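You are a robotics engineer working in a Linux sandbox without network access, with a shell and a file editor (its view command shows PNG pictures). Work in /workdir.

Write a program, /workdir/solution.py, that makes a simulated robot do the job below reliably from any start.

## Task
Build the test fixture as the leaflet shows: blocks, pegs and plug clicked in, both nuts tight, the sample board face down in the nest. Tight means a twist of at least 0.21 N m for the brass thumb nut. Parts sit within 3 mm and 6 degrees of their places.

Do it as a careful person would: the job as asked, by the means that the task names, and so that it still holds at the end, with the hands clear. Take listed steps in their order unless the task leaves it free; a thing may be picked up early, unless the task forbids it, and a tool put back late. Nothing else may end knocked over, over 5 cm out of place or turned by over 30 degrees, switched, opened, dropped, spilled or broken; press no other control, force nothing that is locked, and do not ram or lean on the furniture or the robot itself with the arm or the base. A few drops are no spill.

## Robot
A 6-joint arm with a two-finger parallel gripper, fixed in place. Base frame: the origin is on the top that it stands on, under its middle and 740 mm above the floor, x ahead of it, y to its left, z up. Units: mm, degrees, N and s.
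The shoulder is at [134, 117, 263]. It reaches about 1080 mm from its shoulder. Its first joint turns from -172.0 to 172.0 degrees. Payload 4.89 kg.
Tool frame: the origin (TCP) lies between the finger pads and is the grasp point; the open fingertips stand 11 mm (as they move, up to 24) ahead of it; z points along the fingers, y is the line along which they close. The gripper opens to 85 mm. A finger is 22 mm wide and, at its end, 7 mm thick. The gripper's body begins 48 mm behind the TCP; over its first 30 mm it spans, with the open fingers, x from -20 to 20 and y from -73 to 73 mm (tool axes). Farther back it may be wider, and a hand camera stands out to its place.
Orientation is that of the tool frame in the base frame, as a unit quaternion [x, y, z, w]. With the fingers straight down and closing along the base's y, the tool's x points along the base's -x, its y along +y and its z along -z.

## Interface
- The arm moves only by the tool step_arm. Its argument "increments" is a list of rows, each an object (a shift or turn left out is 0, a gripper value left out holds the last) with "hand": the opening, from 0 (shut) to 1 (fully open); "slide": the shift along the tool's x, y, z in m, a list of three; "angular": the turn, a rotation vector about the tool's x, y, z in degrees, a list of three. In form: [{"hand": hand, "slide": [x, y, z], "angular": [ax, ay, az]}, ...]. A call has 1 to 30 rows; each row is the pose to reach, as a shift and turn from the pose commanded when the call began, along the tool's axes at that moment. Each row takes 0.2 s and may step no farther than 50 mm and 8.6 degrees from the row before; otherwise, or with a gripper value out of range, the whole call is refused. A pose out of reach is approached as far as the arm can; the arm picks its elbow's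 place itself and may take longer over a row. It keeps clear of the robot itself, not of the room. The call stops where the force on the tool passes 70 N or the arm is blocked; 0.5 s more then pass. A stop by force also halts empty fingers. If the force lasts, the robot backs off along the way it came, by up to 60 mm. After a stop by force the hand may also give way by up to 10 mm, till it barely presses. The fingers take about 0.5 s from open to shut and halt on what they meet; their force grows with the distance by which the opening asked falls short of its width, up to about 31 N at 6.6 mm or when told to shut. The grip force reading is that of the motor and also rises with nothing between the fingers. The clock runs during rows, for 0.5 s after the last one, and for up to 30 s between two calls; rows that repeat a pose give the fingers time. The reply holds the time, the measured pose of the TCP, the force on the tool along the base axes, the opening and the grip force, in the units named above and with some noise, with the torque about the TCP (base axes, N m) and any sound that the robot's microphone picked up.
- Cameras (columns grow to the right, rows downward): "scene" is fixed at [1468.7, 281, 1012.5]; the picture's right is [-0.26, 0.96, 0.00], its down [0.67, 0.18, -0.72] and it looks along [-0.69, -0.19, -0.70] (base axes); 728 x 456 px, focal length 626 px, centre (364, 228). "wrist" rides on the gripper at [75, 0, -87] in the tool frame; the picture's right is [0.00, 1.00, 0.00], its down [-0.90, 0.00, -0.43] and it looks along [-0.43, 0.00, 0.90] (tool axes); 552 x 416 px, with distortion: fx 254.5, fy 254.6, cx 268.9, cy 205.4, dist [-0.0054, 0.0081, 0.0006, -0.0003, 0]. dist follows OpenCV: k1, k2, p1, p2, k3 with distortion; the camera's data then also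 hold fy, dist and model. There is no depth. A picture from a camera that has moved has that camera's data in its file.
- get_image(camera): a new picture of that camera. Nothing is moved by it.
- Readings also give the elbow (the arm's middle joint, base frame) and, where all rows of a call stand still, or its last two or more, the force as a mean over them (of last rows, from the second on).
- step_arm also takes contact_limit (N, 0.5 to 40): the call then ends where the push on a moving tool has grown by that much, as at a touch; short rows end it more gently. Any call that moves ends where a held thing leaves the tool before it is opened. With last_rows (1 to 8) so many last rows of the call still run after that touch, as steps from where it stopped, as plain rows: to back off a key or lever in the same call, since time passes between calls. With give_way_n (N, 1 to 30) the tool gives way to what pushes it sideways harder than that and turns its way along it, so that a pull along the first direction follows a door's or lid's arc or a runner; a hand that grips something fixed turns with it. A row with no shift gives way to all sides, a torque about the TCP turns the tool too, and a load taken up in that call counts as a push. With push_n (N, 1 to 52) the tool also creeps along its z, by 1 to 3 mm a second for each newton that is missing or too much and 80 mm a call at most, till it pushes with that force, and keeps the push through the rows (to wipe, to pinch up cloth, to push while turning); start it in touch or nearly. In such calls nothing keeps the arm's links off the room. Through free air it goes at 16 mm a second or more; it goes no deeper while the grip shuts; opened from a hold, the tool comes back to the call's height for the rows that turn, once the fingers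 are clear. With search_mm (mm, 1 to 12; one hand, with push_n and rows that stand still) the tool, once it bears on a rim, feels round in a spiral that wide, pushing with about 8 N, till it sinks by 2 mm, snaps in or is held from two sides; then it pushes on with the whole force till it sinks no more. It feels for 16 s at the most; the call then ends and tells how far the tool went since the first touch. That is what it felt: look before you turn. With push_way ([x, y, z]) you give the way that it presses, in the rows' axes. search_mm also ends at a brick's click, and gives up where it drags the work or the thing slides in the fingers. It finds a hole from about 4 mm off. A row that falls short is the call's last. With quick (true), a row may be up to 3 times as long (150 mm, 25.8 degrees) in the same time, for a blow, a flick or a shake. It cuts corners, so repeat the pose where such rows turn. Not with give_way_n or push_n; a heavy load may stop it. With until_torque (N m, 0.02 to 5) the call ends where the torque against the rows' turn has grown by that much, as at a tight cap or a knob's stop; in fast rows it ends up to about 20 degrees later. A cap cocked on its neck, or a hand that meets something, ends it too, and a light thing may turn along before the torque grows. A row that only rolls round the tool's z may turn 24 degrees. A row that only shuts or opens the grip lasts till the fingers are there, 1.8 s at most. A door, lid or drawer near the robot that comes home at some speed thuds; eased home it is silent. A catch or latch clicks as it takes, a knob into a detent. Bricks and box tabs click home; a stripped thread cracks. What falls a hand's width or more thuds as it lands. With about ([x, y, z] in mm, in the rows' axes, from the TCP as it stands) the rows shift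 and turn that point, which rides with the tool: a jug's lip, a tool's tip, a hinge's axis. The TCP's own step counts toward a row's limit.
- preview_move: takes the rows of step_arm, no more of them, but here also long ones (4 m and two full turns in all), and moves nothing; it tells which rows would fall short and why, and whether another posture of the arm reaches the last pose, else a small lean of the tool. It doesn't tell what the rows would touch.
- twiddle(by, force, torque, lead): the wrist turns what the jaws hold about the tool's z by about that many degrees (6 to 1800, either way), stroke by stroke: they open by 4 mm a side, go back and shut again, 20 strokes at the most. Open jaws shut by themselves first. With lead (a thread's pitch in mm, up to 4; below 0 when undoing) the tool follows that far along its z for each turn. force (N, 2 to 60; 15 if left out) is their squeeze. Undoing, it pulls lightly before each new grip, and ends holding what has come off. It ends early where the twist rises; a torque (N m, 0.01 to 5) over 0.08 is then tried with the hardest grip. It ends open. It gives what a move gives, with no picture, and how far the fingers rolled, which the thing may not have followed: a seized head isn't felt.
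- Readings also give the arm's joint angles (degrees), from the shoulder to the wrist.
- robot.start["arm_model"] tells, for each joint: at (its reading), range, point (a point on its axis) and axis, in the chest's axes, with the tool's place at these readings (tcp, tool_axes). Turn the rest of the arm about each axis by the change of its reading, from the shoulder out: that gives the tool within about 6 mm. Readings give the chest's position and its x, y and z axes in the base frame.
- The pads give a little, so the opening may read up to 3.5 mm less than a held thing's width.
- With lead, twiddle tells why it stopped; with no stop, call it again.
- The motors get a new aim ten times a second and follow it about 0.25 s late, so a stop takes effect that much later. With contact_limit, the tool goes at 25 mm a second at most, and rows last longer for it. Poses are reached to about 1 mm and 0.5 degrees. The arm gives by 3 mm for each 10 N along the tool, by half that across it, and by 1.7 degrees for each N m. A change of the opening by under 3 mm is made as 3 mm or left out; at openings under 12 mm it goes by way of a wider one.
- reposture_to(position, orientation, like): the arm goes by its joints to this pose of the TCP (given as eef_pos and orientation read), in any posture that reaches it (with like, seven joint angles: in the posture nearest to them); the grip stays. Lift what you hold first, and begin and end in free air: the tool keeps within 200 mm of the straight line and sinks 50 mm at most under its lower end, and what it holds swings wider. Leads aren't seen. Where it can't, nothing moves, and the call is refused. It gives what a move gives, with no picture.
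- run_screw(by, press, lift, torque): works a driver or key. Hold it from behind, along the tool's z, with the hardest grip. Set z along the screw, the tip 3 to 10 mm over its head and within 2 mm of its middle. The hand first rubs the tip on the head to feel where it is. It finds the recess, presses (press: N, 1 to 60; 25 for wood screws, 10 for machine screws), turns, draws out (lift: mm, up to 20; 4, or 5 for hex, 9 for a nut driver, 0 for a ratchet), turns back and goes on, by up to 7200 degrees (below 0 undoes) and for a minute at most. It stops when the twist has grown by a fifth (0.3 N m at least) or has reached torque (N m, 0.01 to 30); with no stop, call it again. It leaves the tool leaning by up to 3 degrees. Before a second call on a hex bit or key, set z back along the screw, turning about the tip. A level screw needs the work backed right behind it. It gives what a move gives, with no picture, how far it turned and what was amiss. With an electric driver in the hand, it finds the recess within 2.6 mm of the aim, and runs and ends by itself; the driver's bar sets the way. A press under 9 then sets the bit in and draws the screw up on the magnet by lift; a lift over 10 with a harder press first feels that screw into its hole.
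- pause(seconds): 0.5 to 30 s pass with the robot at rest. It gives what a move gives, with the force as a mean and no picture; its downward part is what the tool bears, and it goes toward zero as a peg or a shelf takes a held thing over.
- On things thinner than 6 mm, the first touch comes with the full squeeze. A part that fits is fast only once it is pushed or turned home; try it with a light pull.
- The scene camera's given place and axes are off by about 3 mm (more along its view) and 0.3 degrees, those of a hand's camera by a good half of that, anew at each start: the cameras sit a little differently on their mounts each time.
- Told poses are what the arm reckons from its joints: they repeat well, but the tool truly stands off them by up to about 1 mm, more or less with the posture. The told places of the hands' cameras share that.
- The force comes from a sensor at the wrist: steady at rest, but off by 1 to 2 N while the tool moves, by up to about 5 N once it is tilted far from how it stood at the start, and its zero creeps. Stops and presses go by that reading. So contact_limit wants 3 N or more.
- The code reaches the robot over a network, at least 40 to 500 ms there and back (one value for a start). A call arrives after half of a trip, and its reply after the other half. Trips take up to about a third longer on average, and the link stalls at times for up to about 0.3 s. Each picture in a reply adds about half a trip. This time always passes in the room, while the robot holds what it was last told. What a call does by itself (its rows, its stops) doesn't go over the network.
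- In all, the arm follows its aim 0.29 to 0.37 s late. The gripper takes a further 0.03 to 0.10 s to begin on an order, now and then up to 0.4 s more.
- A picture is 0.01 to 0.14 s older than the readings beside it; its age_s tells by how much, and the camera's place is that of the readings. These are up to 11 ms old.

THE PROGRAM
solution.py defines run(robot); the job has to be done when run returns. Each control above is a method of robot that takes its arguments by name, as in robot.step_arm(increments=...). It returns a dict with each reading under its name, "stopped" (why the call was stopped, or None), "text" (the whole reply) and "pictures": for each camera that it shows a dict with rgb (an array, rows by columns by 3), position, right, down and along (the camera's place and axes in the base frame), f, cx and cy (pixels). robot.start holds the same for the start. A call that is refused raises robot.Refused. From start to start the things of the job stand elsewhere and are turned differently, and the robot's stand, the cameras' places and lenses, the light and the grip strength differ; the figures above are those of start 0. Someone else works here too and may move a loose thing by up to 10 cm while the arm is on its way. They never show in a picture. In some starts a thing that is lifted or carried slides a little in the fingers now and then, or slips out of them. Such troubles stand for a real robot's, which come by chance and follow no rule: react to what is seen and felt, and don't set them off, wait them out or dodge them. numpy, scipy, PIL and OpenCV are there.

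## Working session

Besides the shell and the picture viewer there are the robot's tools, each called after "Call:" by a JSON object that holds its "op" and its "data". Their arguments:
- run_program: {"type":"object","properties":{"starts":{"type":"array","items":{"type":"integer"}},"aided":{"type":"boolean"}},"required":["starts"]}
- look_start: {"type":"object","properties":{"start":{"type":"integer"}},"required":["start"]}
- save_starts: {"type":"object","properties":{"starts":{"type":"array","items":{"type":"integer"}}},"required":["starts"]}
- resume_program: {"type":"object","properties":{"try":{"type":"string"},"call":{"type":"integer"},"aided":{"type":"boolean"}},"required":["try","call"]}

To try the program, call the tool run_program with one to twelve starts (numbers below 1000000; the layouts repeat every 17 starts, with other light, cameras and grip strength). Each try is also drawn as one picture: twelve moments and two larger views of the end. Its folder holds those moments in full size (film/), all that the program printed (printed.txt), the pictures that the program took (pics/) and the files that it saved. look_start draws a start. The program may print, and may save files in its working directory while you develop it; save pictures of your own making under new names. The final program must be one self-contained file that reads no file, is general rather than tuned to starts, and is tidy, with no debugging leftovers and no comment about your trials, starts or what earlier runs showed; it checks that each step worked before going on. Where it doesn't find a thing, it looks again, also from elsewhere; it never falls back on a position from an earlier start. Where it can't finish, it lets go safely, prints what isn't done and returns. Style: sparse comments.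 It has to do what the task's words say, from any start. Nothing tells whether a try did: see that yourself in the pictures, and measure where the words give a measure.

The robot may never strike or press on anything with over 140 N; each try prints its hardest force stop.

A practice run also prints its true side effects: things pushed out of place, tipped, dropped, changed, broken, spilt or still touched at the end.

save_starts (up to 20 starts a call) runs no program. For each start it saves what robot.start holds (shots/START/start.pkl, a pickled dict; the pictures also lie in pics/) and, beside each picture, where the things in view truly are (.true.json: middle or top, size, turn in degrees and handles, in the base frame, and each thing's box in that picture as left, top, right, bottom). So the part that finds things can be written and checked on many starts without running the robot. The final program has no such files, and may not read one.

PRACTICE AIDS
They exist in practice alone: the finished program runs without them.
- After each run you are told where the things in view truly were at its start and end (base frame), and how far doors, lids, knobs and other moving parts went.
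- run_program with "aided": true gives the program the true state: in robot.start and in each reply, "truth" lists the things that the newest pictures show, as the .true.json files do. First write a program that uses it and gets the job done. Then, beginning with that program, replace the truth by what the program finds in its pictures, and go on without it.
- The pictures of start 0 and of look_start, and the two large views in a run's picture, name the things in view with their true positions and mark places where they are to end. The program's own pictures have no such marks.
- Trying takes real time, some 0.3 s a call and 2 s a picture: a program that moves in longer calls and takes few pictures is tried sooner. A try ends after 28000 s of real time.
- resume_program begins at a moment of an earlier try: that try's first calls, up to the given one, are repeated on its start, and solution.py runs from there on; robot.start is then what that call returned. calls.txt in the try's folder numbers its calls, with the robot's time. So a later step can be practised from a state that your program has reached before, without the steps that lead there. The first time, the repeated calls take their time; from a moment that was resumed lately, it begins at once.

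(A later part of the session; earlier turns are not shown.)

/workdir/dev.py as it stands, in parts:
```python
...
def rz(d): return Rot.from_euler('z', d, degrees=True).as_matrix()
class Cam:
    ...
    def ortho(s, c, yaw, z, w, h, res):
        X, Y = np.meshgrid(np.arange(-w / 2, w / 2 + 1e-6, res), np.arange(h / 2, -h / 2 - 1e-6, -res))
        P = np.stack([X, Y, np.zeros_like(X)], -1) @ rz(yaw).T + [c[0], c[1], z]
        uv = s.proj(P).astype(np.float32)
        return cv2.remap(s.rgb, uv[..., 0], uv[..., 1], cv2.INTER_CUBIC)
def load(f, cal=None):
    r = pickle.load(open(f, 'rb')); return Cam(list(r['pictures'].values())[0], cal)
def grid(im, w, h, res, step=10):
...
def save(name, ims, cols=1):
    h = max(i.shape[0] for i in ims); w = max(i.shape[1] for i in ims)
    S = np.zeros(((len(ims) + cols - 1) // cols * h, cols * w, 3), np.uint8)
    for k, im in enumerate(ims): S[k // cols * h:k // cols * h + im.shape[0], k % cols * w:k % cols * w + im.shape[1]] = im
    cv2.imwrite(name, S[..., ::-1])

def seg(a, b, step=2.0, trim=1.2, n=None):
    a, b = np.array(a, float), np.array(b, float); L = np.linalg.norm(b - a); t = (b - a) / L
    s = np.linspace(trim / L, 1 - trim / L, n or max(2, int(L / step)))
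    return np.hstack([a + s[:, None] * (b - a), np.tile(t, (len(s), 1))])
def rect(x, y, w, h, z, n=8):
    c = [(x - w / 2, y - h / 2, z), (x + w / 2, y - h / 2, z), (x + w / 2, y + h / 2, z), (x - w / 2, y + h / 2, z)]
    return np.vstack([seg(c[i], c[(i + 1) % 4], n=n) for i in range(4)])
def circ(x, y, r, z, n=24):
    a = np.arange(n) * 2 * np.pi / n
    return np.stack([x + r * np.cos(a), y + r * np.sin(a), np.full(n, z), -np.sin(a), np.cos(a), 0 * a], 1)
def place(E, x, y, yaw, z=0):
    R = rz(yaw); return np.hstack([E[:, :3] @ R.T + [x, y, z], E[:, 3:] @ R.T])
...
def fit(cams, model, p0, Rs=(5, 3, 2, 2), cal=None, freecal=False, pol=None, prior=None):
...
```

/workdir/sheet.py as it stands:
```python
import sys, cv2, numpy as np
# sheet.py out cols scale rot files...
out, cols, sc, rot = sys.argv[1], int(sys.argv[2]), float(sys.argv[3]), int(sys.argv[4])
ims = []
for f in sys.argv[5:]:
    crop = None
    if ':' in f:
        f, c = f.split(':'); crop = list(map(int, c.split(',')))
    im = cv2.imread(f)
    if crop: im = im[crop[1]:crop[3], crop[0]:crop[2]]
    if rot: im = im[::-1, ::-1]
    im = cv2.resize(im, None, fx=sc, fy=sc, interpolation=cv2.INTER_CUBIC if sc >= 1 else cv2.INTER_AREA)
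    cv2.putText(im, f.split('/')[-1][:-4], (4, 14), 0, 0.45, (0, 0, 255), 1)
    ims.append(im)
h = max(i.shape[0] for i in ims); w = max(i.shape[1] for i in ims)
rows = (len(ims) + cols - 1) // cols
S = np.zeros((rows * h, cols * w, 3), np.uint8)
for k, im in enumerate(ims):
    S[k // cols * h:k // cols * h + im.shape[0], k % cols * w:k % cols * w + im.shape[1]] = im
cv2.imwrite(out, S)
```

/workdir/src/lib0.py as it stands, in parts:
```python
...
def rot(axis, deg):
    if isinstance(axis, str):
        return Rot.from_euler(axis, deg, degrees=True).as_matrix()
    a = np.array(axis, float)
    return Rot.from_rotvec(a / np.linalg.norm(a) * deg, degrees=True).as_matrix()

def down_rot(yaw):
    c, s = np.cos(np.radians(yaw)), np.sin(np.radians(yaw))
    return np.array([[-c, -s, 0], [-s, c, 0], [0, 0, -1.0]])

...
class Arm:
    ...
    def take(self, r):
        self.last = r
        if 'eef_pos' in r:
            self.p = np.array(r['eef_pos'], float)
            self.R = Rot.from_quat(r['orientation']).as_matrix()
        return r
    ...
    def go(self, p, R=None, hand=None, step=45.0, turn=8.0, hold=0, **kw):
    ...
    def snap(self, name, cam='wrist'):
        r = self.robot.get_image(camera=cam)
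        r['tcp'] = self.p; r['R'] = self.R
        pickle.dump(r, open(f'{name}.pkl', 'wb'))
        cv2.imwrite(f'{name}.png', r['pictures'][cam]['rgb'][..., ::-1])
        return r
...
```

View /workdir/v/a.png

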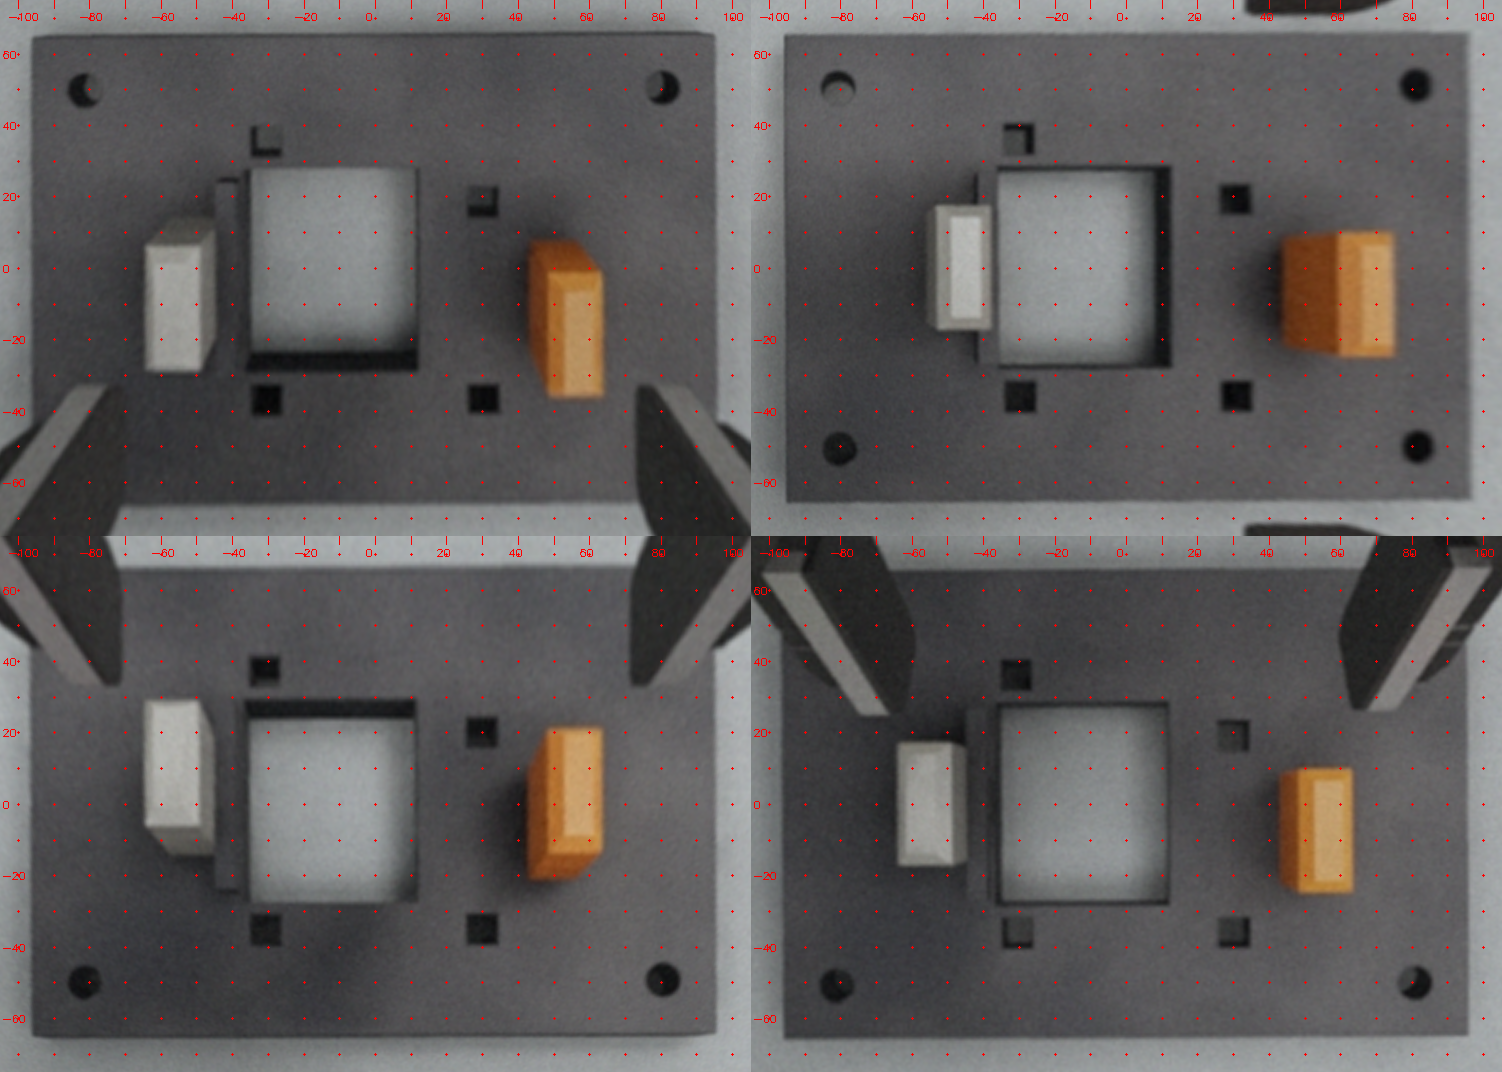

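```bash
cd /workdir; cat > m2.py <<'EOF'
from dev import *
cal=np.load('cal0.npy')
nest=[load(f'runs/005_start0/nest{k}.pkl',cal) for k in range(4)]
def model(x,y,yaw,z,L,W,hx,hy,hr,a,b,c,d,e,s,wx,ww,wl):
    E=[rect(0,0,L,W,z,20),rect(wx,0,ww,wl,z)]
    for i in (-1,1):
        for j in (-1,1): E.append(circ(i*hx,j*hy,hr,z))
    for X,Y in ((a,b),(a,-b),(c,d),(c,e)): E.append(rect(X,Y,s,s,z,4))
    return place(np.vstack(E),x,y,yaw)
p,_=fit(nest,model,dict(x=645,y=337,yaw=25,z=9,L=190,W=130,hx=80,hy=50,hr=4.5,a=-30,b=36,c=30,d=19,e=-36,s=8.5,wx=-12,ww=48,wl=56),cal=cal,Rs=(3,2,2,1.5))
for X,Y in ((-51,0),(50,-6.5)):
    fit(nest,lambda X,Y,Z,w,l:place(rect(X,Y,w,l,Z),p['x'],p['y'],p['yaw']),dict(X=X,Y=Y,Z=32,w=8,l=24),cal=cal,Rs=(2,2,1.5))
    fit(nest,lambda X,Y,Z,w,l:place(rect(X,Y,w,l,Z),p['x'],p['y'],p['yaw']),dict(X=X,Y=Y,Z=27,w=14,l=30),cal=cal,Rs=(2,2,1.5))
fit(nest,lambda X,Z,w,l:place(rect(X,0,w,l,Z),p['x'],p['y'],p['yaw']),dict(X=-41,Z=13,w=6,l=50),cal=cal,Rs=(2,2,1.5))
ta=[load(f'runs/005_start0/tra{k}.pkl',cal) for k in range(3)]+[load(f'runs/003_start0/tray1_{k}.pkl',cal) for k in 'abc']
tb=[load(f'runs/005_start0/trb{k}.pkl',cal) for k in range(3)]+[load(f'runs/004_start0/t2_{k}.pkl',cal) for k in 'abc']
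save('v/a.png',[grid(c.ortho([318,-185],43,14,220,100,0.28),220,100,0.28) for c in ta[1:3]]+[grid(c.ortho([318,-185],43,30,220,100,0.28),220,100,0.28) for c in ta[1:3]]+[grid(c.ortho([770,200],41,z,260,120,0.33),260,120,0.33) for c,z in ((tb[0],14),(tb[2],30))],2)
EOF
python3 m2.py
```

```text
{'x': 644.54, 'y': 337.05, 'yaw': 25.24, 'z': 9.42, 'L': 190.31, 'W': 130.37, 'hx': 80.18, 'hy': 50.1, 'hr': 4.66, 'a': -29.99, 'b': 35.81, 'c': 30.2, 'd': 18.84, 'e': -35.82, 's': 8.65, 'wx': -11.44, 'ww': 45.62, 'wl': 56.72} cal [] mad 0.214 891
{'X': -50.0, 'Y': 0.06, 'Z': 34.15, 'w': 7.89, 'l': 23.94} cal [] mad 0.215 100
{'X': -50.39, 'Y': 0.01, 'Z': 28.95, 'w': 15.59, 'l': 30.5} cal [] mad 0.146 105
{'X': 50.27, 'Y': -6.97, 'Z': 32.1, 'w': 9.04, 'l': 24.33} cal [] mad 0.269 128
{'X': 49.52, 'Y': -7.03, 'Z': 28.58, 'w': 13.58, 'l': 30.63} cal [] mad 0.122 133
{'X': -39.85, 'Z': 14.96, 'w': 5.41, 'l': 51.65} cal [] mad 0.285 90
```

View /workdir/v/a.png

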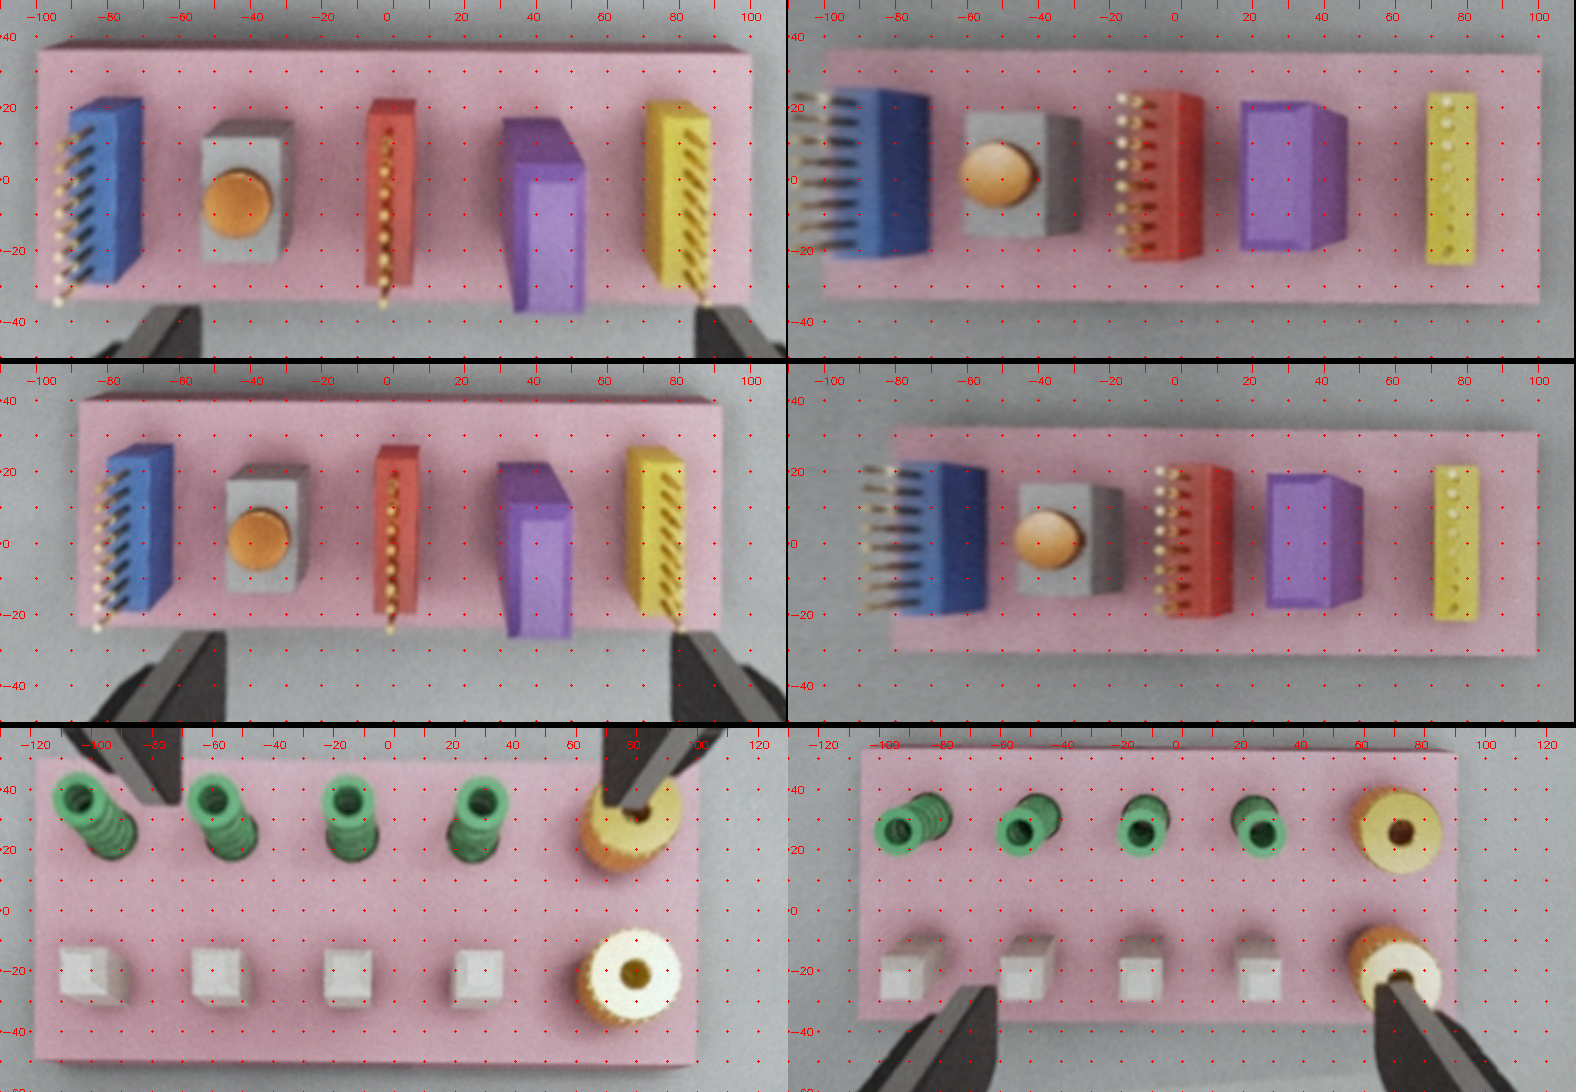

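```bash
cd /workdir; cat > m3.py <<'EOF'
from dev import *
cal=np.load('cal0.npy')
ta=[load(f'runs/005_start0/tra{k}.pkl',cal) for k in range(3)]+[load(f'runs/003_start0/tray1_{k}.pkl',cal) for k in 'abc']
tb=[load(f'runs/005_start0/trb{k}.pkl',cal) for k in range(3)]+[load(f'runs/004_start0/t2_{k}.pkl',cal) for k in 'abc']
p,_=fit(ta,lambda x,y,yaw,z,L,W:place(rect(0,0,L,W,z,20),x,y,yaw),dict(x=318,y=-185,yaw=43,z=14,L=200,W=70),cal=cal,Rs=(3,2,2))
P=lambda E:place(E,p['x'],p['y'],p['yaw'])
R=(2,2,1.5)
for n,X,Z,w,l in (('blue',-76,30,12,44),('red',0,30,12,44),('yel',76,30,12,44),('coup',-38,28,20,32),('plug',38,44,18,34),('plugtop',38,47,12,28)):
    print(n,end=' ');fit(ta,lambda X,Y,Z,w,l:P(rect(X,Y,w,l,Z)),dict(X=X,Y=0,Z=Z,w=w,l=l),cal=cal,Rs=R)
fit(ta,lambda X,Y,Z,r:P(circ(X,Y,r,Z)),dict(X=-38,Y=0,Z=31,r=8.5),cal=cal,Rs=R)
c=np.array([770,200,0])+rz(41)@[-9,0,0]
p,_=fit(tb,lambda x,y,yaw,z,L,W:place(rect(0,0,L,W,z,20),x,y,yaw),dict(x=c[0],y=c[1],yaw=41,z=14,L=220,W=100),cal=cal,Rs=(3,2,2))
for X,Y,Z,r in ((-85,25,30,8),(-5,25,30,8),(35,25,30,8),(35,25,30,4.3),(80,25,28,14),(80,-25,28,14),(80,25,28,4)):
    fit(tb,lambda X,Y,Z,r:P(circ(X,Y,r,Z)),dict(X=X,Y=Y,Z=Z,r=r),cal=cal,Rs=R)
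for X,Z,w in ((-85,26,14),(-5,26,14),(35,26,14),(35,30,9)):
    fit(tb,lambda X,Y,Z,w:P(rect(X,Y,w,w,Z,5)),dict(X=X,Y=-25,Z=Z,w=w),cal=cal,Rs=R)
bs=[load(f'runs/005_start0/brd{k}.pkl',cal) for k in range(3)]+[load(f'runs/004_start0/b_{k}.pkl',cal) for k in 'abc']
def brd(x,y,yaw,z,L,W,nx,ny):
    v=[(-L/2,-W/2),(nx,-W/2),(nx,ny),(L/2,ny),(L/2,W/2),(-L/2,W/2)]
    return place(np.vstack([seg((*v[i],z),(*v[(i+1)%6],z),n=10,trim=4) for i in range(6)]),x,y,yaw)
p,_=fit(bs,brd,dict(x=284,y=-3,yaw=29,z=15.6,L=84,W=56,nx=10,ny=-11),cal=cal,Rs=(3,2,2))
fit(bs,lambda X,Y,Z,w,l:P(rect(X,Y,w,l,Z)),dict(X=3,Y=-20,Z=24,w=11,l=14),cal=cal,Rs=(3,2,2))
fit(bs,lambda X,Y,Z,w,l:P(rect(X,Y,w,l,Z)),dict(X=0,Y=0,Z=14,w=96,l=38),cal=cal,Rs=(3,2,2))
save('v/a.png',[grid(bs[k].ortho([p['x'],p['y']],p['yaw'],z,120,80,0.18),120,80,0.18) for k,z in ((0,15.6),(4,15.6),(5,15.6),(3,15.6))],2)
EOF
python3 m3.py
```

```text
{'x': 317.9, 'y': -184.19, 'yaw': 42.57, 'z': 13.87, 'L': 200.01, 'W': 69.85} cal [] mad 0.222 422
blue {'X': -76.09, 'Y': -0.01, 'Z': 27.77, 'w': 12.1, 'l': 43.89} cal [] mad 0.222 158
red {'X': -0.17, 'Y': 0.1, 'Z': 27.91, 'w': 11.98, 'l': 44.06} cal [] mad 0.228 193
yel {'X': 76.33, 'Y': -0.12, 'Z': 27.42, 'w': 12.34, 'l': 43.77} cal [] mad 0.219 187
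coup {'X': -38.0, 'Y': 0.05, 'Z': 27.76, 'w': 19.84, 'l': 31.73} cal [] mad 0.337 193
plug {'X': 38.1, 'Y': -0.02, 'Z': 44.8, 'w': 16.27, 'l': 33.93} cal [] mad 0.212 194
plugtop {'X': 38.14, 'Y': -0.02, 'Z': 48.04, 'w': 10.56, 'l': 28.28} cal [] mad 0.202 192
{'X': -38.26, 'Y': 0.08, 'Z': 29.69, 'r': 8.62} cal [] mad 0.245 146
{'x': 762.85, 'y': 194.15, 'yaw': 40.5, 'z': 12.81, 'L': 220.16, 'W': 100.13} cal [] mad 0.216 391
{'X': -84.83, 'Y': 25.03, 'Z': 30.02, 'r': 7.98} cal [] mad 0.221 89
{'X': -4.89, 'Y': 25.14, 'Z': 29.56, 'r': 7.96} cal [] mad 0.188 147
{'X': 35.26, 'Y': 25.13, 'Z': 29.43, 'r': 7.9} cal [] mad 0.171 139
{'X': 35.31, 'Y': 25.14, 'Z': 29.76, 'r': 4.3} cal [] mad 0.184 148
{'X': 82.77, 'Y': 25.35, 'Z': 27.22, 'r': 13.6} cal [] mad 0.193 120
{'X': 82.38, 'Y': -25.04, 'Z': 27.5, 'r': 13.51} cal [] mad 0.231 135
{'X': 82.47, 'Y': 25.19, 'Z': 27.39, 'r': 4.3} cal [] mad 0.232 115
{'X': -85.03, 'Y': -25.01, 'Z': 26.93, 'w': 14.27} cal [] mad 0.225 100
{'X': -4.9, 'Y': -25.1, 'Z': 26.65, 'w': 14.25} cal [] mad 0.286 124
{'X': 35.23, 'Y': -25.03, 'Z': 26.53, 'w': 14.22} cal [] mad 0.169 123
{'X': 35.38, 'Y': -25.12, 'Z': 30.04, 'w': 8.74} cal [] mad 0.168 78
{'x': 283.28, 'y': -3.06, 'yaw': 28.4, 'z': 17.96, 'L': 83.97, 'W': 56.45, 'nx': 9.25, 'ny': -10.93} cal [] mad 0.289 332
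{'X': 3.7, 'Y': -20.34, 'Z': 21.08, 'w': 12.12, 'l': 15.85} cal [] mad 0.244 197
{'X': -0.04, 'Y': -0.06, 'Z': 13.84, 'w': 99.98, 'l': 35.62} cal [] mad 0.261 178
```

View /workdir/v/a.png

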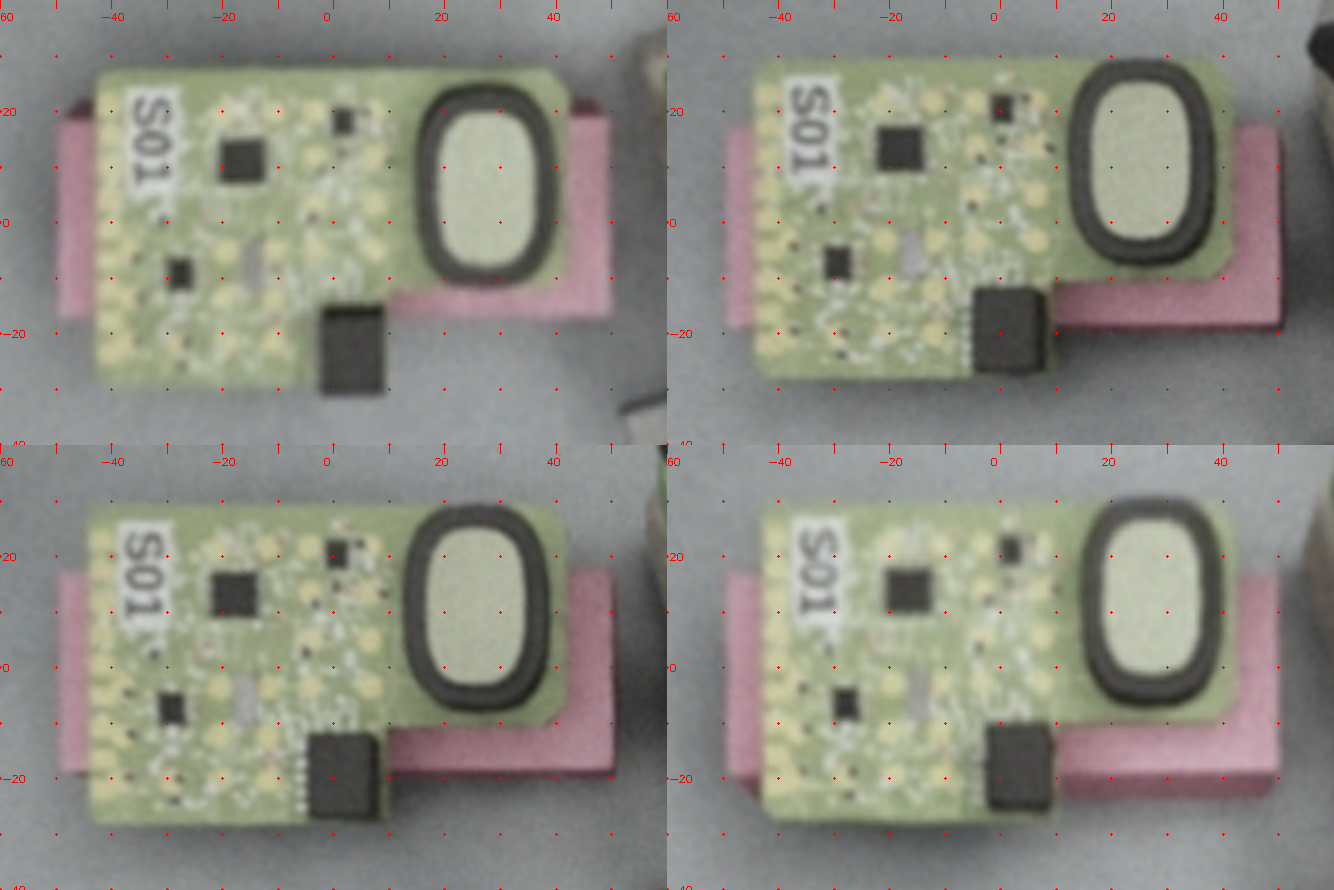

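```bash
cd /workdir; cat > src/ex4.py <<'EOF'
def P(pose, X, Y, z):
    return np.array([pose[0], pose[1], z]) + rot('z', pose[2]) @ [X, Y, 0]
BASE = (464.39, 82.89, 45); TA = (317.9, -184.19, 42.57); TB = (762.85, 194.15, 40.5)
def ext(w): return 11 + np.sqrt(57.15**2 - (w / 2 - 5.5)**2) - 43.5
def short(r):
    return ' '.join(str(r.get(k)) for k in ('eef_pos', 'orientation', 'wrist_force', 'torque', 'opening', 'grip_force')) + ' | ' + '; '.join(l for l in r['text'].split('\n') if not l.startswith(('chest', 'elbow', 'joint', 'eef', 'orient', 'wrist_f', 'torque', 'opening', 'grip_f', 'time')))
def run(robot):
    A = Arm(robot)
    A.go(P(BASE, 60, 0, 150), down_rot(45)); print(short(A.last))
    for i in range(3):
        print('zero', short(A.take(robot.step_arm(increments=[{}]))))
    for i in range(4):
        print('0.5', short(A.take(robot.step_arm(increments=[dict(slide=[0, 0, 0.0005 * (-1)**i])]))))
    for i in range(4):
        print('20', short(A.take(robot.step_arm(increments=[dict(slide=[0, 0, 0.02 * (-1)**i])]))))
    for w in (44, 14):
        A.go(P(BASE, 60, 0, 70), down_rot(45), hand=w / 85, hold=3)
        A.go(P(BASE, 60, 0, 45), step=1, contact_limit=4)
        print('ext', w, ext(w), short(A.take(robot.pause(seconds=0.5))))
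    A.go(P(BASE, 60, 0, 150))
    A.go(P(TA, 0, 0, 150), down_rot(TA[2]), hand=58 / 85)
    A.go(P(TA, 0, 0, 70), hold=1); A.snap('pre')
    A.go(P(TA, 0, 0, 16 + ext(44)), down_rot(TA[2]), step=10); print(short(A.last))
    A.go(A.p, hand=0); print('grip', short(A.last)); A.snap('g0')
    A.go(A.p + [0, 0, 15], step=2); print('lift', short(A.last))
    A.go(A.p + [0, 0, 100]); A.snap('g1')
    A.go(P(BASE, -46.5, 0, 150), down_rot(45))
    z = 34 + 2 + ext(44)
    A.go(P(BASE, -46.5, 0, z + 14), down_rot(45), hold=1); A.go(P(BASE, -46.5, 0, z + 12), down_rot(45), hold=1); print(short(A.last)); A.snap('g2')
    for i in range(22):
        r = A.take(robot.step_arm(increments=[dict(slide=[0, 0, 0.001])])); print(short(r))
        if r['wrist_force'][2] > 35: break
    A.snap('g3')
    A.go(A.p, hand=54 / 85); print(short(A.last))
    A.go(A.p + [0, 0, 30]); A.snap('g4')
    print([t for t in A.snap('g5', 'scene')['truth'] if 'red' in t['name']])
EOF
cat src/lib0.py src/ex4.py > solution.py
```

```text
(no output)
```

Call:
{"op": "run_program", "data": {"starts": [0], "aided": true}}

```text
start 0: the program ran to its end; ended at 85 s after 59 calls; force stops 0; side effects: none; picture: runs/006_start0/film.png
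truly, at the start (base frame, mm): nest plate middle [645.0, 337.0, 16.0], turned 25.0 degrees; green spring middle [683.0, 158.0, 19.0], turned 41.0 degrees; green spring middle [713.0, 184.0, 19.0], turned 41.0 degrees; green spring middle [743.0, 210.0, 19.0], turned 41.0 degrees; green spring middle [774.0, 236.0, 19.0], turned 41.0 degrees; sample board middle [284.0, -3.0, 19.0], turned -61.0 degrees; red probe block middle [318.0, -185.0, 23.0], turned 43.0 degrees; yellow probe block middle [374.0, -134.0, 23.0], turned 43.0 degrees; blue probe block middle [262.0, -236.0, 23.0], turned 43.0 degrees; coil coupler middle [290.0, -211.0, 19.0], turned 43.0 degrees; brass thumb nut middle [842.0, 229.0, 21.0], turned 41.0 degrees; brass thumb nut middle [810.0, 267.0, 21.0], turned 41.0 degrees; white guide peg middle [715.0, 120.0, 18.0], turned 41.0 degrees; white guide peg middle [745.0, 146.0, 18.0], turned 41.0 degrees; white guide peg middle [776.0, 172.0, 18.0], turned 41.0 degrees; white guide peg middle [806.0, 198.0, 18.0], turned 41.0 degrees
truly, at the end (base frame, mm): nest plate middle [645.0, 337.0, 16.0], turned 25.0 degrees; green spring middle [683.0, 158.0, 19.0], turned 41.0 degrees; green spring middle [713.0, 184.0, 19.0], turned 41.0 degrees; green spring middle [743.0, 210.0, 19.0], turned 41.0 degrees; green spring middle [774.0, 236.0, 19.0], turned 41.0 degrees; sample board middle [284.0, -3.0, 19.0], turned -61.0 degrees; red probe block middle [432.0, 50.0, 43.0], turned 45.0 degrees; yellow probe block middle [374.0, -134.0, 23.0], turned 43.0 degrees; blue probe block middle [262.0, -236.0, 23.0], turned 43.0 degrees; coil coupler middle [290.0, -211.0, 19.0], turned 43.0 degrees; brass thumb nut middle [842.0, 229.0, 21.0],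 turned 41.0 degrees; brass thumb nut middle [810.0, 267.0, 21.0], turned 41.0 degrees; white guide peg middle [715.0, 120.0, 18.0], turned 41.0 degrees; white guide peg middle [745.0, 146.0, 18.0], turned 41.0 degrees; white guide peg middle [776.0, 172.0, 18.0], turned 41.0 degrees; white guide peg middle [806.0, 198.0, 18.0], turned 41.0 degrees
0.001, -0.001] [0.1, -0.2, -0.7] [0.03, 0.02, 0.0] 44.0 30.5 | 
[431.6, 50.0, 66.9] [-0.381, 0.925, 0.001, 0.0] [1.1, 0.8, 0.7] [0.0, 0.02, -0.01] 44.0 30.8 | 
[431.4, 49.8, 66.2] [-0.381, 0.925, 0.001, 0.0] [0.7, 1.0, 1.3] [-0.03, 0.07, 0.0] 44.0 31.0 | 
[431.5, 49.8, 65.8] [-0.381, 0.925, 0.001, -0.001] [0.3, 0.3, 2.0] [-0.02, 0.07, -0.02] 44.0 31.2 | 
[431.7, 49.8, 65.7] [-0.381, 0.925, 0.0, 0.0] [-0.8, 0.6, 5.5] [-0.05, 0.04, 0.0] 44.0 30.7 | 
[431.7, 49.8, 65.7] [-0.381, 0.925, -0.001, 0.0] [-2.0, 1.0, 9.0] [-0.07, 0.04, -0.01] 44.0 30.0 | 
[431.6, 49.9, 65.6] [-0.381, 0.925, -0.002, 0.001] [-2.9, 1.5, 12.3] [-0.1, 0.02, -0.01] 44.0 30.2 | 
[431.5, 50.0, 65.5] [-0.381, 0.925, -0.002, 0.001] [-3.6, 1.7, 15.1] [-0.12, 0.03, -0.01] 44.0 30.7 | 
[431.5, 50.1, 65.4] [-0.381, 0.924, -0.003, 0.001] [-4.3, 2.0, 17.7] [-0.14, -0.02, -0.01] 44.0 31.1 | 
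[431.3, 50.2, 64.6] [-0.381, 0.924, -0.003, 0.001] [-2.2, 0.4, 9.5] [0.0, 0.06, 0.0] 44.0 31.1 | 
[431.5, 50.2, 62.2] [-0.381, 0.925, -0.001, 0.0] [-2.7, 1.0, 13.8] [-0.04, 0.07, 0.02] 44.0 30.9 | 
[431.4, 50.1, 58.7] [-0.381, 0.925, -0.001, 0.0] [-2.1, 0.9, 8.0] [-0.06, -0.01, 0.01] 44.0 31.0 | heard: snap
[431.4, 50.1, 58.4] [-0.381, 0.925, -0.001, 0.0] [-2.0, 0.9, 8.2] [-0.05, 0.03, 0.02] 44.0 31.0 | 
[431.4, 50.1, 58.3] [-0.381, 0.925, -0.002, 0.001] [-3.5, 1.4, 11.8] [-0.1, -0.04, 0.01] 44.0 31.0 | 
[431.4, 50.1, 58.2] [-0.381, 0.925, -0.002, 0.001] [-4.2, 1.7, 15.3] [-0.12, -0.03, 0.01] 44.0 31.0 | 
[431.4, 50.1, 58.2] [-0.381, 0.925, -0.002, 0.001] [-4.8, 1.5, 18.1] [-0.08, 0.02, 0.02] 44.0 30.7 | 
[431.4, 50.1, 58.2] [-0.381, 0.925, -0.002, 0.001] [-5.3, 2.0, 21.3] [-0.13, 0.06, 0.02] 44.0 30.9 | 
[431.4, 50.1, 58.2] [-0.381, 0.925, -0.002, 0.001] [-6.0, 1.9, 24.8] [-0.09, 0.08, 0.01] 44.0 30.8 | 
[431.6, 50.2, 58.2] [-0.381, 0.925, -0.001, 0.0] [-6.6, 1.9, 27.1] [-0.04, 0.1, 0.02] 44.0 30.7 | 
[431.6, 50.2, 58.2] [-0.381, 0.925, -0.001, 0.0] [-6.7, 1.8, 27.6] [-0.05, 0.11, 0.03] 44.0 30.7 | 
[431.6, 50.2, 58.2] [-0.381, 0.925, -0.001, 0.0] [-0.2, 0.4, -0.8] [-0.07, 0.01, 0.02] 54.0 0.1 | mean force: [-0.36, 0.5, -0.33]
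stopped None time: 83.3; eef_pos: [431.2, 49.3, 78.4]; orientation: [-0.381, 0.925, -0.001, 0.0]; wrist_force: [0.0, 0.2, -1.4]; torque: [-0.01, 0.0, -0.02]; opening: 54.0; grip_force: 0.1; joint angles: [-13.4, 12.2, 0.0, 143.8, 156.1, 90.0, -58.2]
[{'name': 'red probe block', 'centre': [432.0, 50.0, 43.0], 'size': [12.0, 44.0, 34.0], 'yaw': 45.0, 'tilt': 0, 'foot_top_z': [26.0, 60.0]}]
```

```bash
cd /workdir; R=runs/006_start0; head -27 $R/printed.txt | cut -c1-330; C=":160,150,380,350"; python3 sheet.py v/a.png 3 2.4 0 $R/pre.png$C $R/g0.png$C $R/g1.png$C $R/g2.png$C $R/g3.png$C $R/g4.png$C
```

```text
[506.3, 125.5, 149.2] [-0.383, 0.924, -0.001, 0.002] [0.3, -0.7, -0.4] [0.13, 0.06, 0.01] 85.2 0.1 | 
zero [506.5, 125.3, 149.8] [-0.383, 0.924, 0.0, 0.003] [0.5, -0.8, -0.5] [0.12, 0.08, 0.01] 85.2 0.0 | mean force: [0.53, -0.54, -0.55]
zero [506.5, 125.3, 149.7] [-0.383, 0.924, 0.0, 0.002] [0.5, -0.5, -0.6] [0.08, 0.09, 0.0] 85.2 0.1 | mean force: [0.54, -0.5, -0.57]
zero [506.5, 125.3, 149.7] [-0.383, 0.924, 0.0, 0.002] [0.6, -0.6, -0.3] [0.1, 0.1, 0.0] 85.2 0.0 | mean force: [0.58, -0.51, -0.61]
0.5 [506.5, 125.3, 149.7] [-0.383, 0.924, 0.0, 0.002] [0.5, -0.7, -0.5] [0.12, 0.08, 0.0] 85.2 0.1 | 
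0.5 [506.5, 125.3, 149.7] [-0.383, 0.924, 0.0, 0.002] [0.6, -0.6, -0.5] [0.1, 0.1, 0.01] 85.2 0.0 | 
0.5 [506.5, 125.3, 149.7] [-0.383, 0.924, 0.0, 0.002] [0.6, -0.5, -0.6] [0.08, 0.09, 0.01] 85.2 0.1 | 
0.5 [506.5, 125.3, 149.7] [-0.383, 0.924, 0.0, 0.002] [0.8, -0.5, -0.7] [0.08, 0.13, 0.0] 85.2 0.0 | 
20 [506.9, 125.3, 130.1] [-0.383, 0.924, 0.0, 0.002] [-0.1, -0.2, 0.6] [0.02, 0.01, 0.04] 85.2 0.1 | 
20 [506.5, 125.5, 149.8] [-0.383, 0.924, 0.0, 0.003] [0.5, 0.5, -0.7] [-0.05, 0.12, -0.01] 85.2 0.2 | 
20 [506.8, 125.7, 130.3] [-0.383, 0.924, 0.0, 0.002] [-0.1, 0.2, -0.5] [-0.01, -0.02, 0.01] 85.2 0.1 | 
20 [506.4, 125.3, 149.4] [-0.383, 0.924, 0.0, 0.003] [-0.1, -0.3, -1.0] [0.06, 0.01, 0.0] 85.2 0.1 | 
stopped stopped in row 14: the force on the tool changed by as much as was asked; the commanded pose now lies on the row's line, as far along as the tool got time: 21.8; eef_pos: [506.8, 125.1, 59.7]; orientation: [-0.383, 0.924, 0.002, -0.003]; wrist_force: [0.0, -0.4, 0.1]; torque: [0.08, -0.01, 0.02]; opening: 44.4; grip_forc
ext 44 22.21629099271989 [506.8, 125.1, 59.8] [-0.383, 0.924, 0.001, -0.002] [0.0, -0.5, 0.1] [0.06, -0.02, 0.02] 44.4 0.0 | mean force: [-0.11, -0.49, -0.08]
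stopped stopped in row 15: the force on the tool changed by as much as was asked; the commanded pose now lies on the row's line, as far along as the tool got time: 28.7; eef_pos: [507.0, 125.2, 58.1]; orientation: [-0.383, 0.924, 0.001, -0.002]; wrist_force: [0.7, 0.2, 0.0]; torque: [-0.03, 0.12, 0.03]; opening: 14.4; grip_force
ext 14 24.630311569253678 [507.0, 125.2, 58.1] [-0.383, 0.924, 0.001, -0.002] [0.2, 0.1, 0.0] [0.0, 0.04, 0.02] 14.4 0.1 | mean force: [0.26, -0.02, -0.02]
[317.5, -183.7, 38.3] [-0.364, 0.931, -0.002, 0.001] [-0.1, -0.1, 0.3] [0.03, 0.01, 0.01] 58.4 0.0 | 
grip [317.8, -184.6, 38.4] [-0.362, 0.932, 0.001, 0.002] [-0.2, 0.6, -0.6] [-0.08, 0.01, 0.01] 44.0 30.8 | mean force: [-0.23, 0.41, -0.38]
lift [317.7, -184.4, 52.9] [-0.362, 0.932, 0.001, 0.002] [0.6, 0.3, -1.4] [-0.03, 0.12, -0.01] 44.0 30.2 | 
[431.1, 49.8, 70.4] [-0.381, 0.925, 0.001, -0.001] [0.3, 0.1, 0.0] [0.01, 0.06, 0.0] 44.0 30.4 | 
[431.0, 49.8, 69.3] [-0.381, 0.925, 0.001, -0.001] [0.1, 0.1, -0.6] [0.0, 0.03, 0.01] 44.0 30.7 | 
[431.2, 49.8, 68.1] [-0.381, 0.925, 0.001, -0.001] [0.3, -0.1, -0.3] [0.02, 0.05, 0.0] 44.0 30.7 | 
[431.2, 49.8, 68.1] [-0.381, 0.925, 0.001, -0.001] [0.1, -0.2, -0.7] [0.03, 0.02, 0.0] 44.0 30.5 | 
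[431.6, 50.0, 66.9] [-0.381, 0.925, 0.001, 0.0] [1.1, 0.8, 0.7] [0.0, 0.02, -0.01] 44.0 30.8 | 
[431.4, 49.8, 66.2] [-0.381, 0.925, 0.001, 0.0] [0.7, 1.0, 1.3] [-0.03, 0.07, 0.0] 44.0 31.0 | 
[431.5, 49.8, 65.8] [-0.381, 0.925, 0.001, -0.001] [0.3, 0.3, 2.0] [-0.02, 0.07, -0.02] 44.0 31.2 | 
[431.7, 49.8, 65.7] [-0.381, 0.925, 0.0, 0.0] [-0.8, 0.6, 5.5] [-0.05, 0.04, 0.0] 44.0 30.7 | 
```

View /workdir/v/a.png

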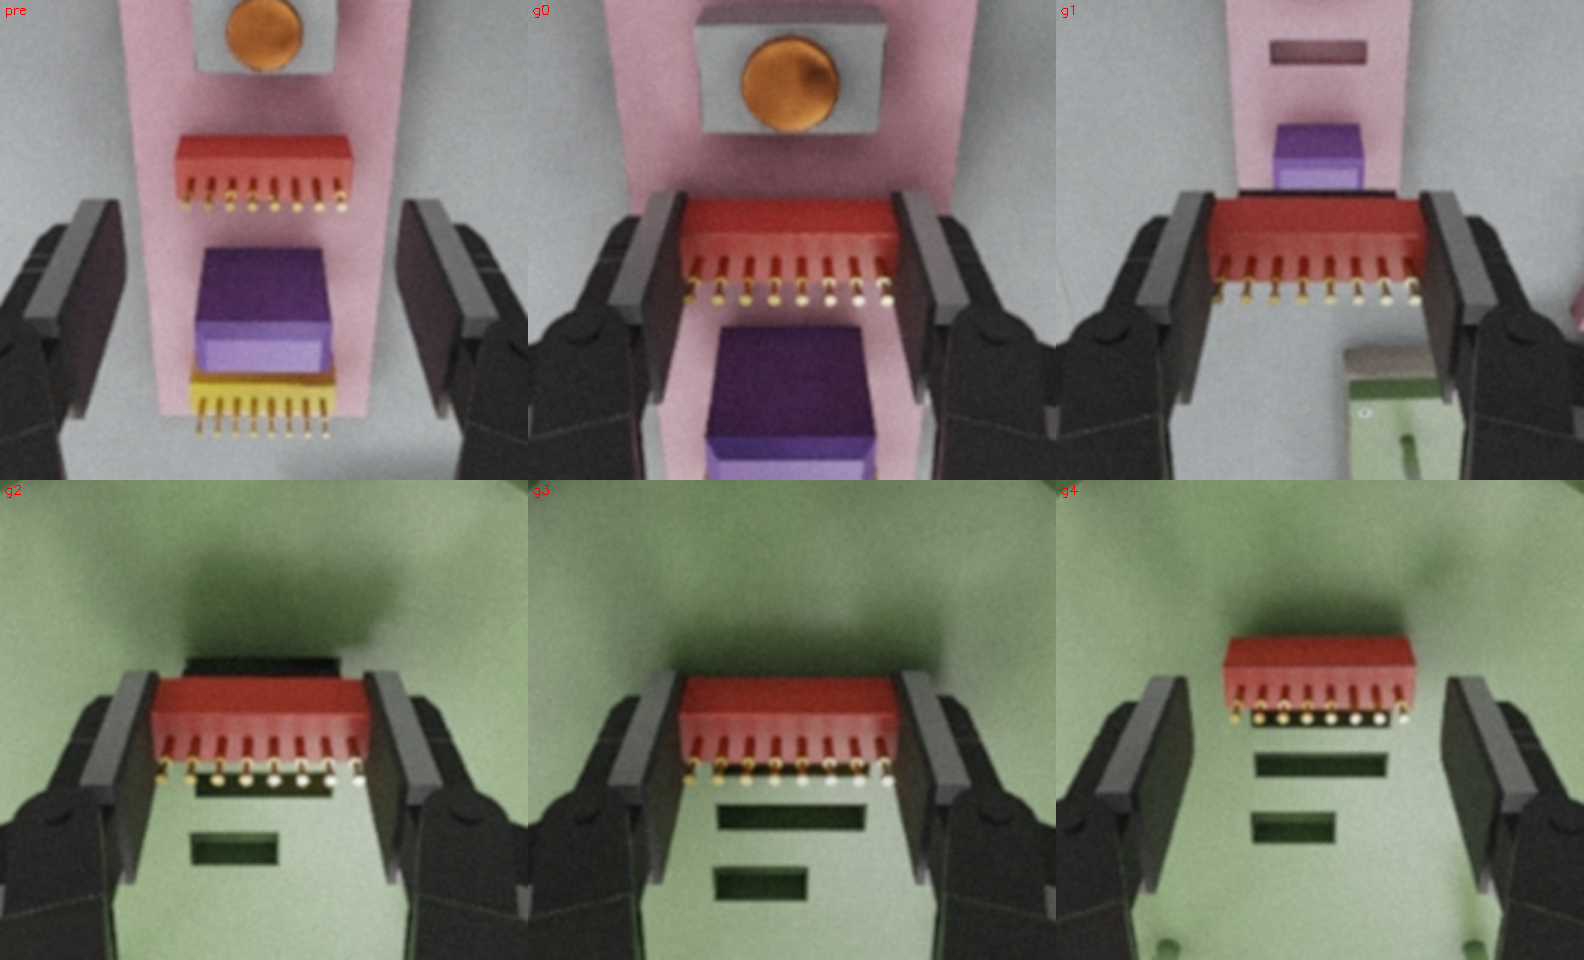

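```bash
cd /workdir; cat >> src/lib0.py <<'EOF'

def P(pose, X, Y, z):
    return np.array([pose[0], pose[1], z]) + rot('z', pose[2]) @ [X, Y, 0]
BASE = (464.39, 82.89, 45); TA = (317.9, -184.19, 42.57); TB = (762.85, 194.15, 40.5); NEST = (644.54, 337.05, 25.24)
def ext(w): return 10.7 + np.sqrt(57.15**2 - (w / 2 - 5.5)**2) - 43.5
def short(r):
    return ' '.join(str(r.get(k)) for k in ('time', 'eef_pos', 'orientation', 'wrist_force', 'torque', 'opening', 'grip_force')) + ' | ' + '; '.join(l for l in r['text'].split('\n') if not l.startswith(('chest', 'elbow', 'joint', 'eef', 'orient', 'wrist_f', 'torque', 'opening', 'grip_f', 'time', 'mean f')))
def settle(A, p, R, tol=0.25, log=False):
    A.go(p, R, hold=1, step=25)
    errs = []
    for i in range(5):
        e = np.array(p) - A.p; errs.append(round(float(np.hypot(*e[:2])), 2))
        if np.hypot(*e[:2]) < tol: break
        A.go(p, R, hold=1)
    if log: print('settle', errs, Rot.from_matrix(A.R.T @ R).as_rotvec(degrees=True).round(2))
def grip(A, w):
    return A.take(A.robot.step_arm(increments=[dict(hand=w / 85)]))
def up(A, d, step=20):
    n = int(np.ceil(abs(d) / step))
    return A.take(A.robot.step_arm(increments=[dict(slide=list(A.R.T @ [0, 0, d * k / n / 1000])) for k in range(1, n + 1)]))
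def pick(A, p, yaw, w, extra=12):
    R = down_rot(yaw)
    A.go([p[0], p[1], 140], R, hand=(w + extra) / 85)
    settle(A, [p[0], p[1], p[2] + ext(w)], R, 0.4, True)
    print('grip', short(grip(A, 0)))
    up(A, 14, 3); up(A, 90, 30)
def truth(A, name):
    for t in A.robot.get_image(camera='scene')['truth']:
        if name in t['name']: print('   ', t['name'], t['centre'], t['yaw'], t['tilt'], t['foot_top_z'])
EOF
cat > src/ex5.py <<'EOF'
def run(robot):
    A = Arm(robot)
    for name, X, w, tx, ty, off in (('red', 0, 44, -46.5, 0, (0, 0)), ('yellow', 76, 44, -29.5, 0, (0.8, 0)), ('blue', -76, 44, -12.5, 0, (0, 1.5)), ('coupler', -38, 32, 10.5, -8, (-1.2, 1.2))):
        print('==', name)
        pick(A, P(TA, X + 2, 0, 16), TA[2], w)
        A.go(P(BASE, tx + 2, ty, 150), down_rot(45))
        settle(A, P(BASE, tx + 2 + off[0], ty + off[1], 36 + ext(w) + 10), down_rot(45), log=True)
        print(short(A.take(robot.step_arm(increments=[{}] * 3, push_n=30, search_mm=3))))
        print(short(grip(A, w + 10))); up(A, 90)
    for k, (X, Y) in enumerate(((-97.5, 50), (-97.5, -50), (62.5, 50), (62.5, -50))):
        print('== spring', k)
        pick(A, P(TB, -85 + 40 * k, 25, 17), TB[2], 16)
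        if k == 0: A.snap('spring')
        A.go(P(BASE, X, Y, 150), down_rot(45))
        settle(A, P(BASE, X + 0.5 * k, Y, 85 + 9 + ext(16)), down_rot(45), log=True)
        r = A.go([A.p[0], A.p[1], 34 + 9 + ext(16) - 3], step=3, contact_limit=6); print(short(r))
        print(short(grip(A, 26))); up(A, 90)
    print('== plate')
    R = down_rot(NEST[2] + 90)
    A.go(P(NEST, -50, 0, 140), R, hand=30 / 85)
    settle(A, P(NEST, -50, 0, 16 + ext(14)), R, 0.4, True)
    A.snap('pl0')
    print(short(A.take(robot.pause(seconds=0.5))))
    print('grip', short(grip(A, 0)))
    up(A, 30, 3); print(short(A.take(robot.pause(seconds=0.5)))); A.snap('pl1')
    truth(A, 'nest')
    up(A, 80, 10)
    A.go(P(BASE, -17.5 - 50, 0, 150), down_rot(135), step=25)
    A.snap('pl2'); truth(A, '')
EOF
cat src/lib0.py src/ex5.py > solution.py
```

```text
(no output)
```

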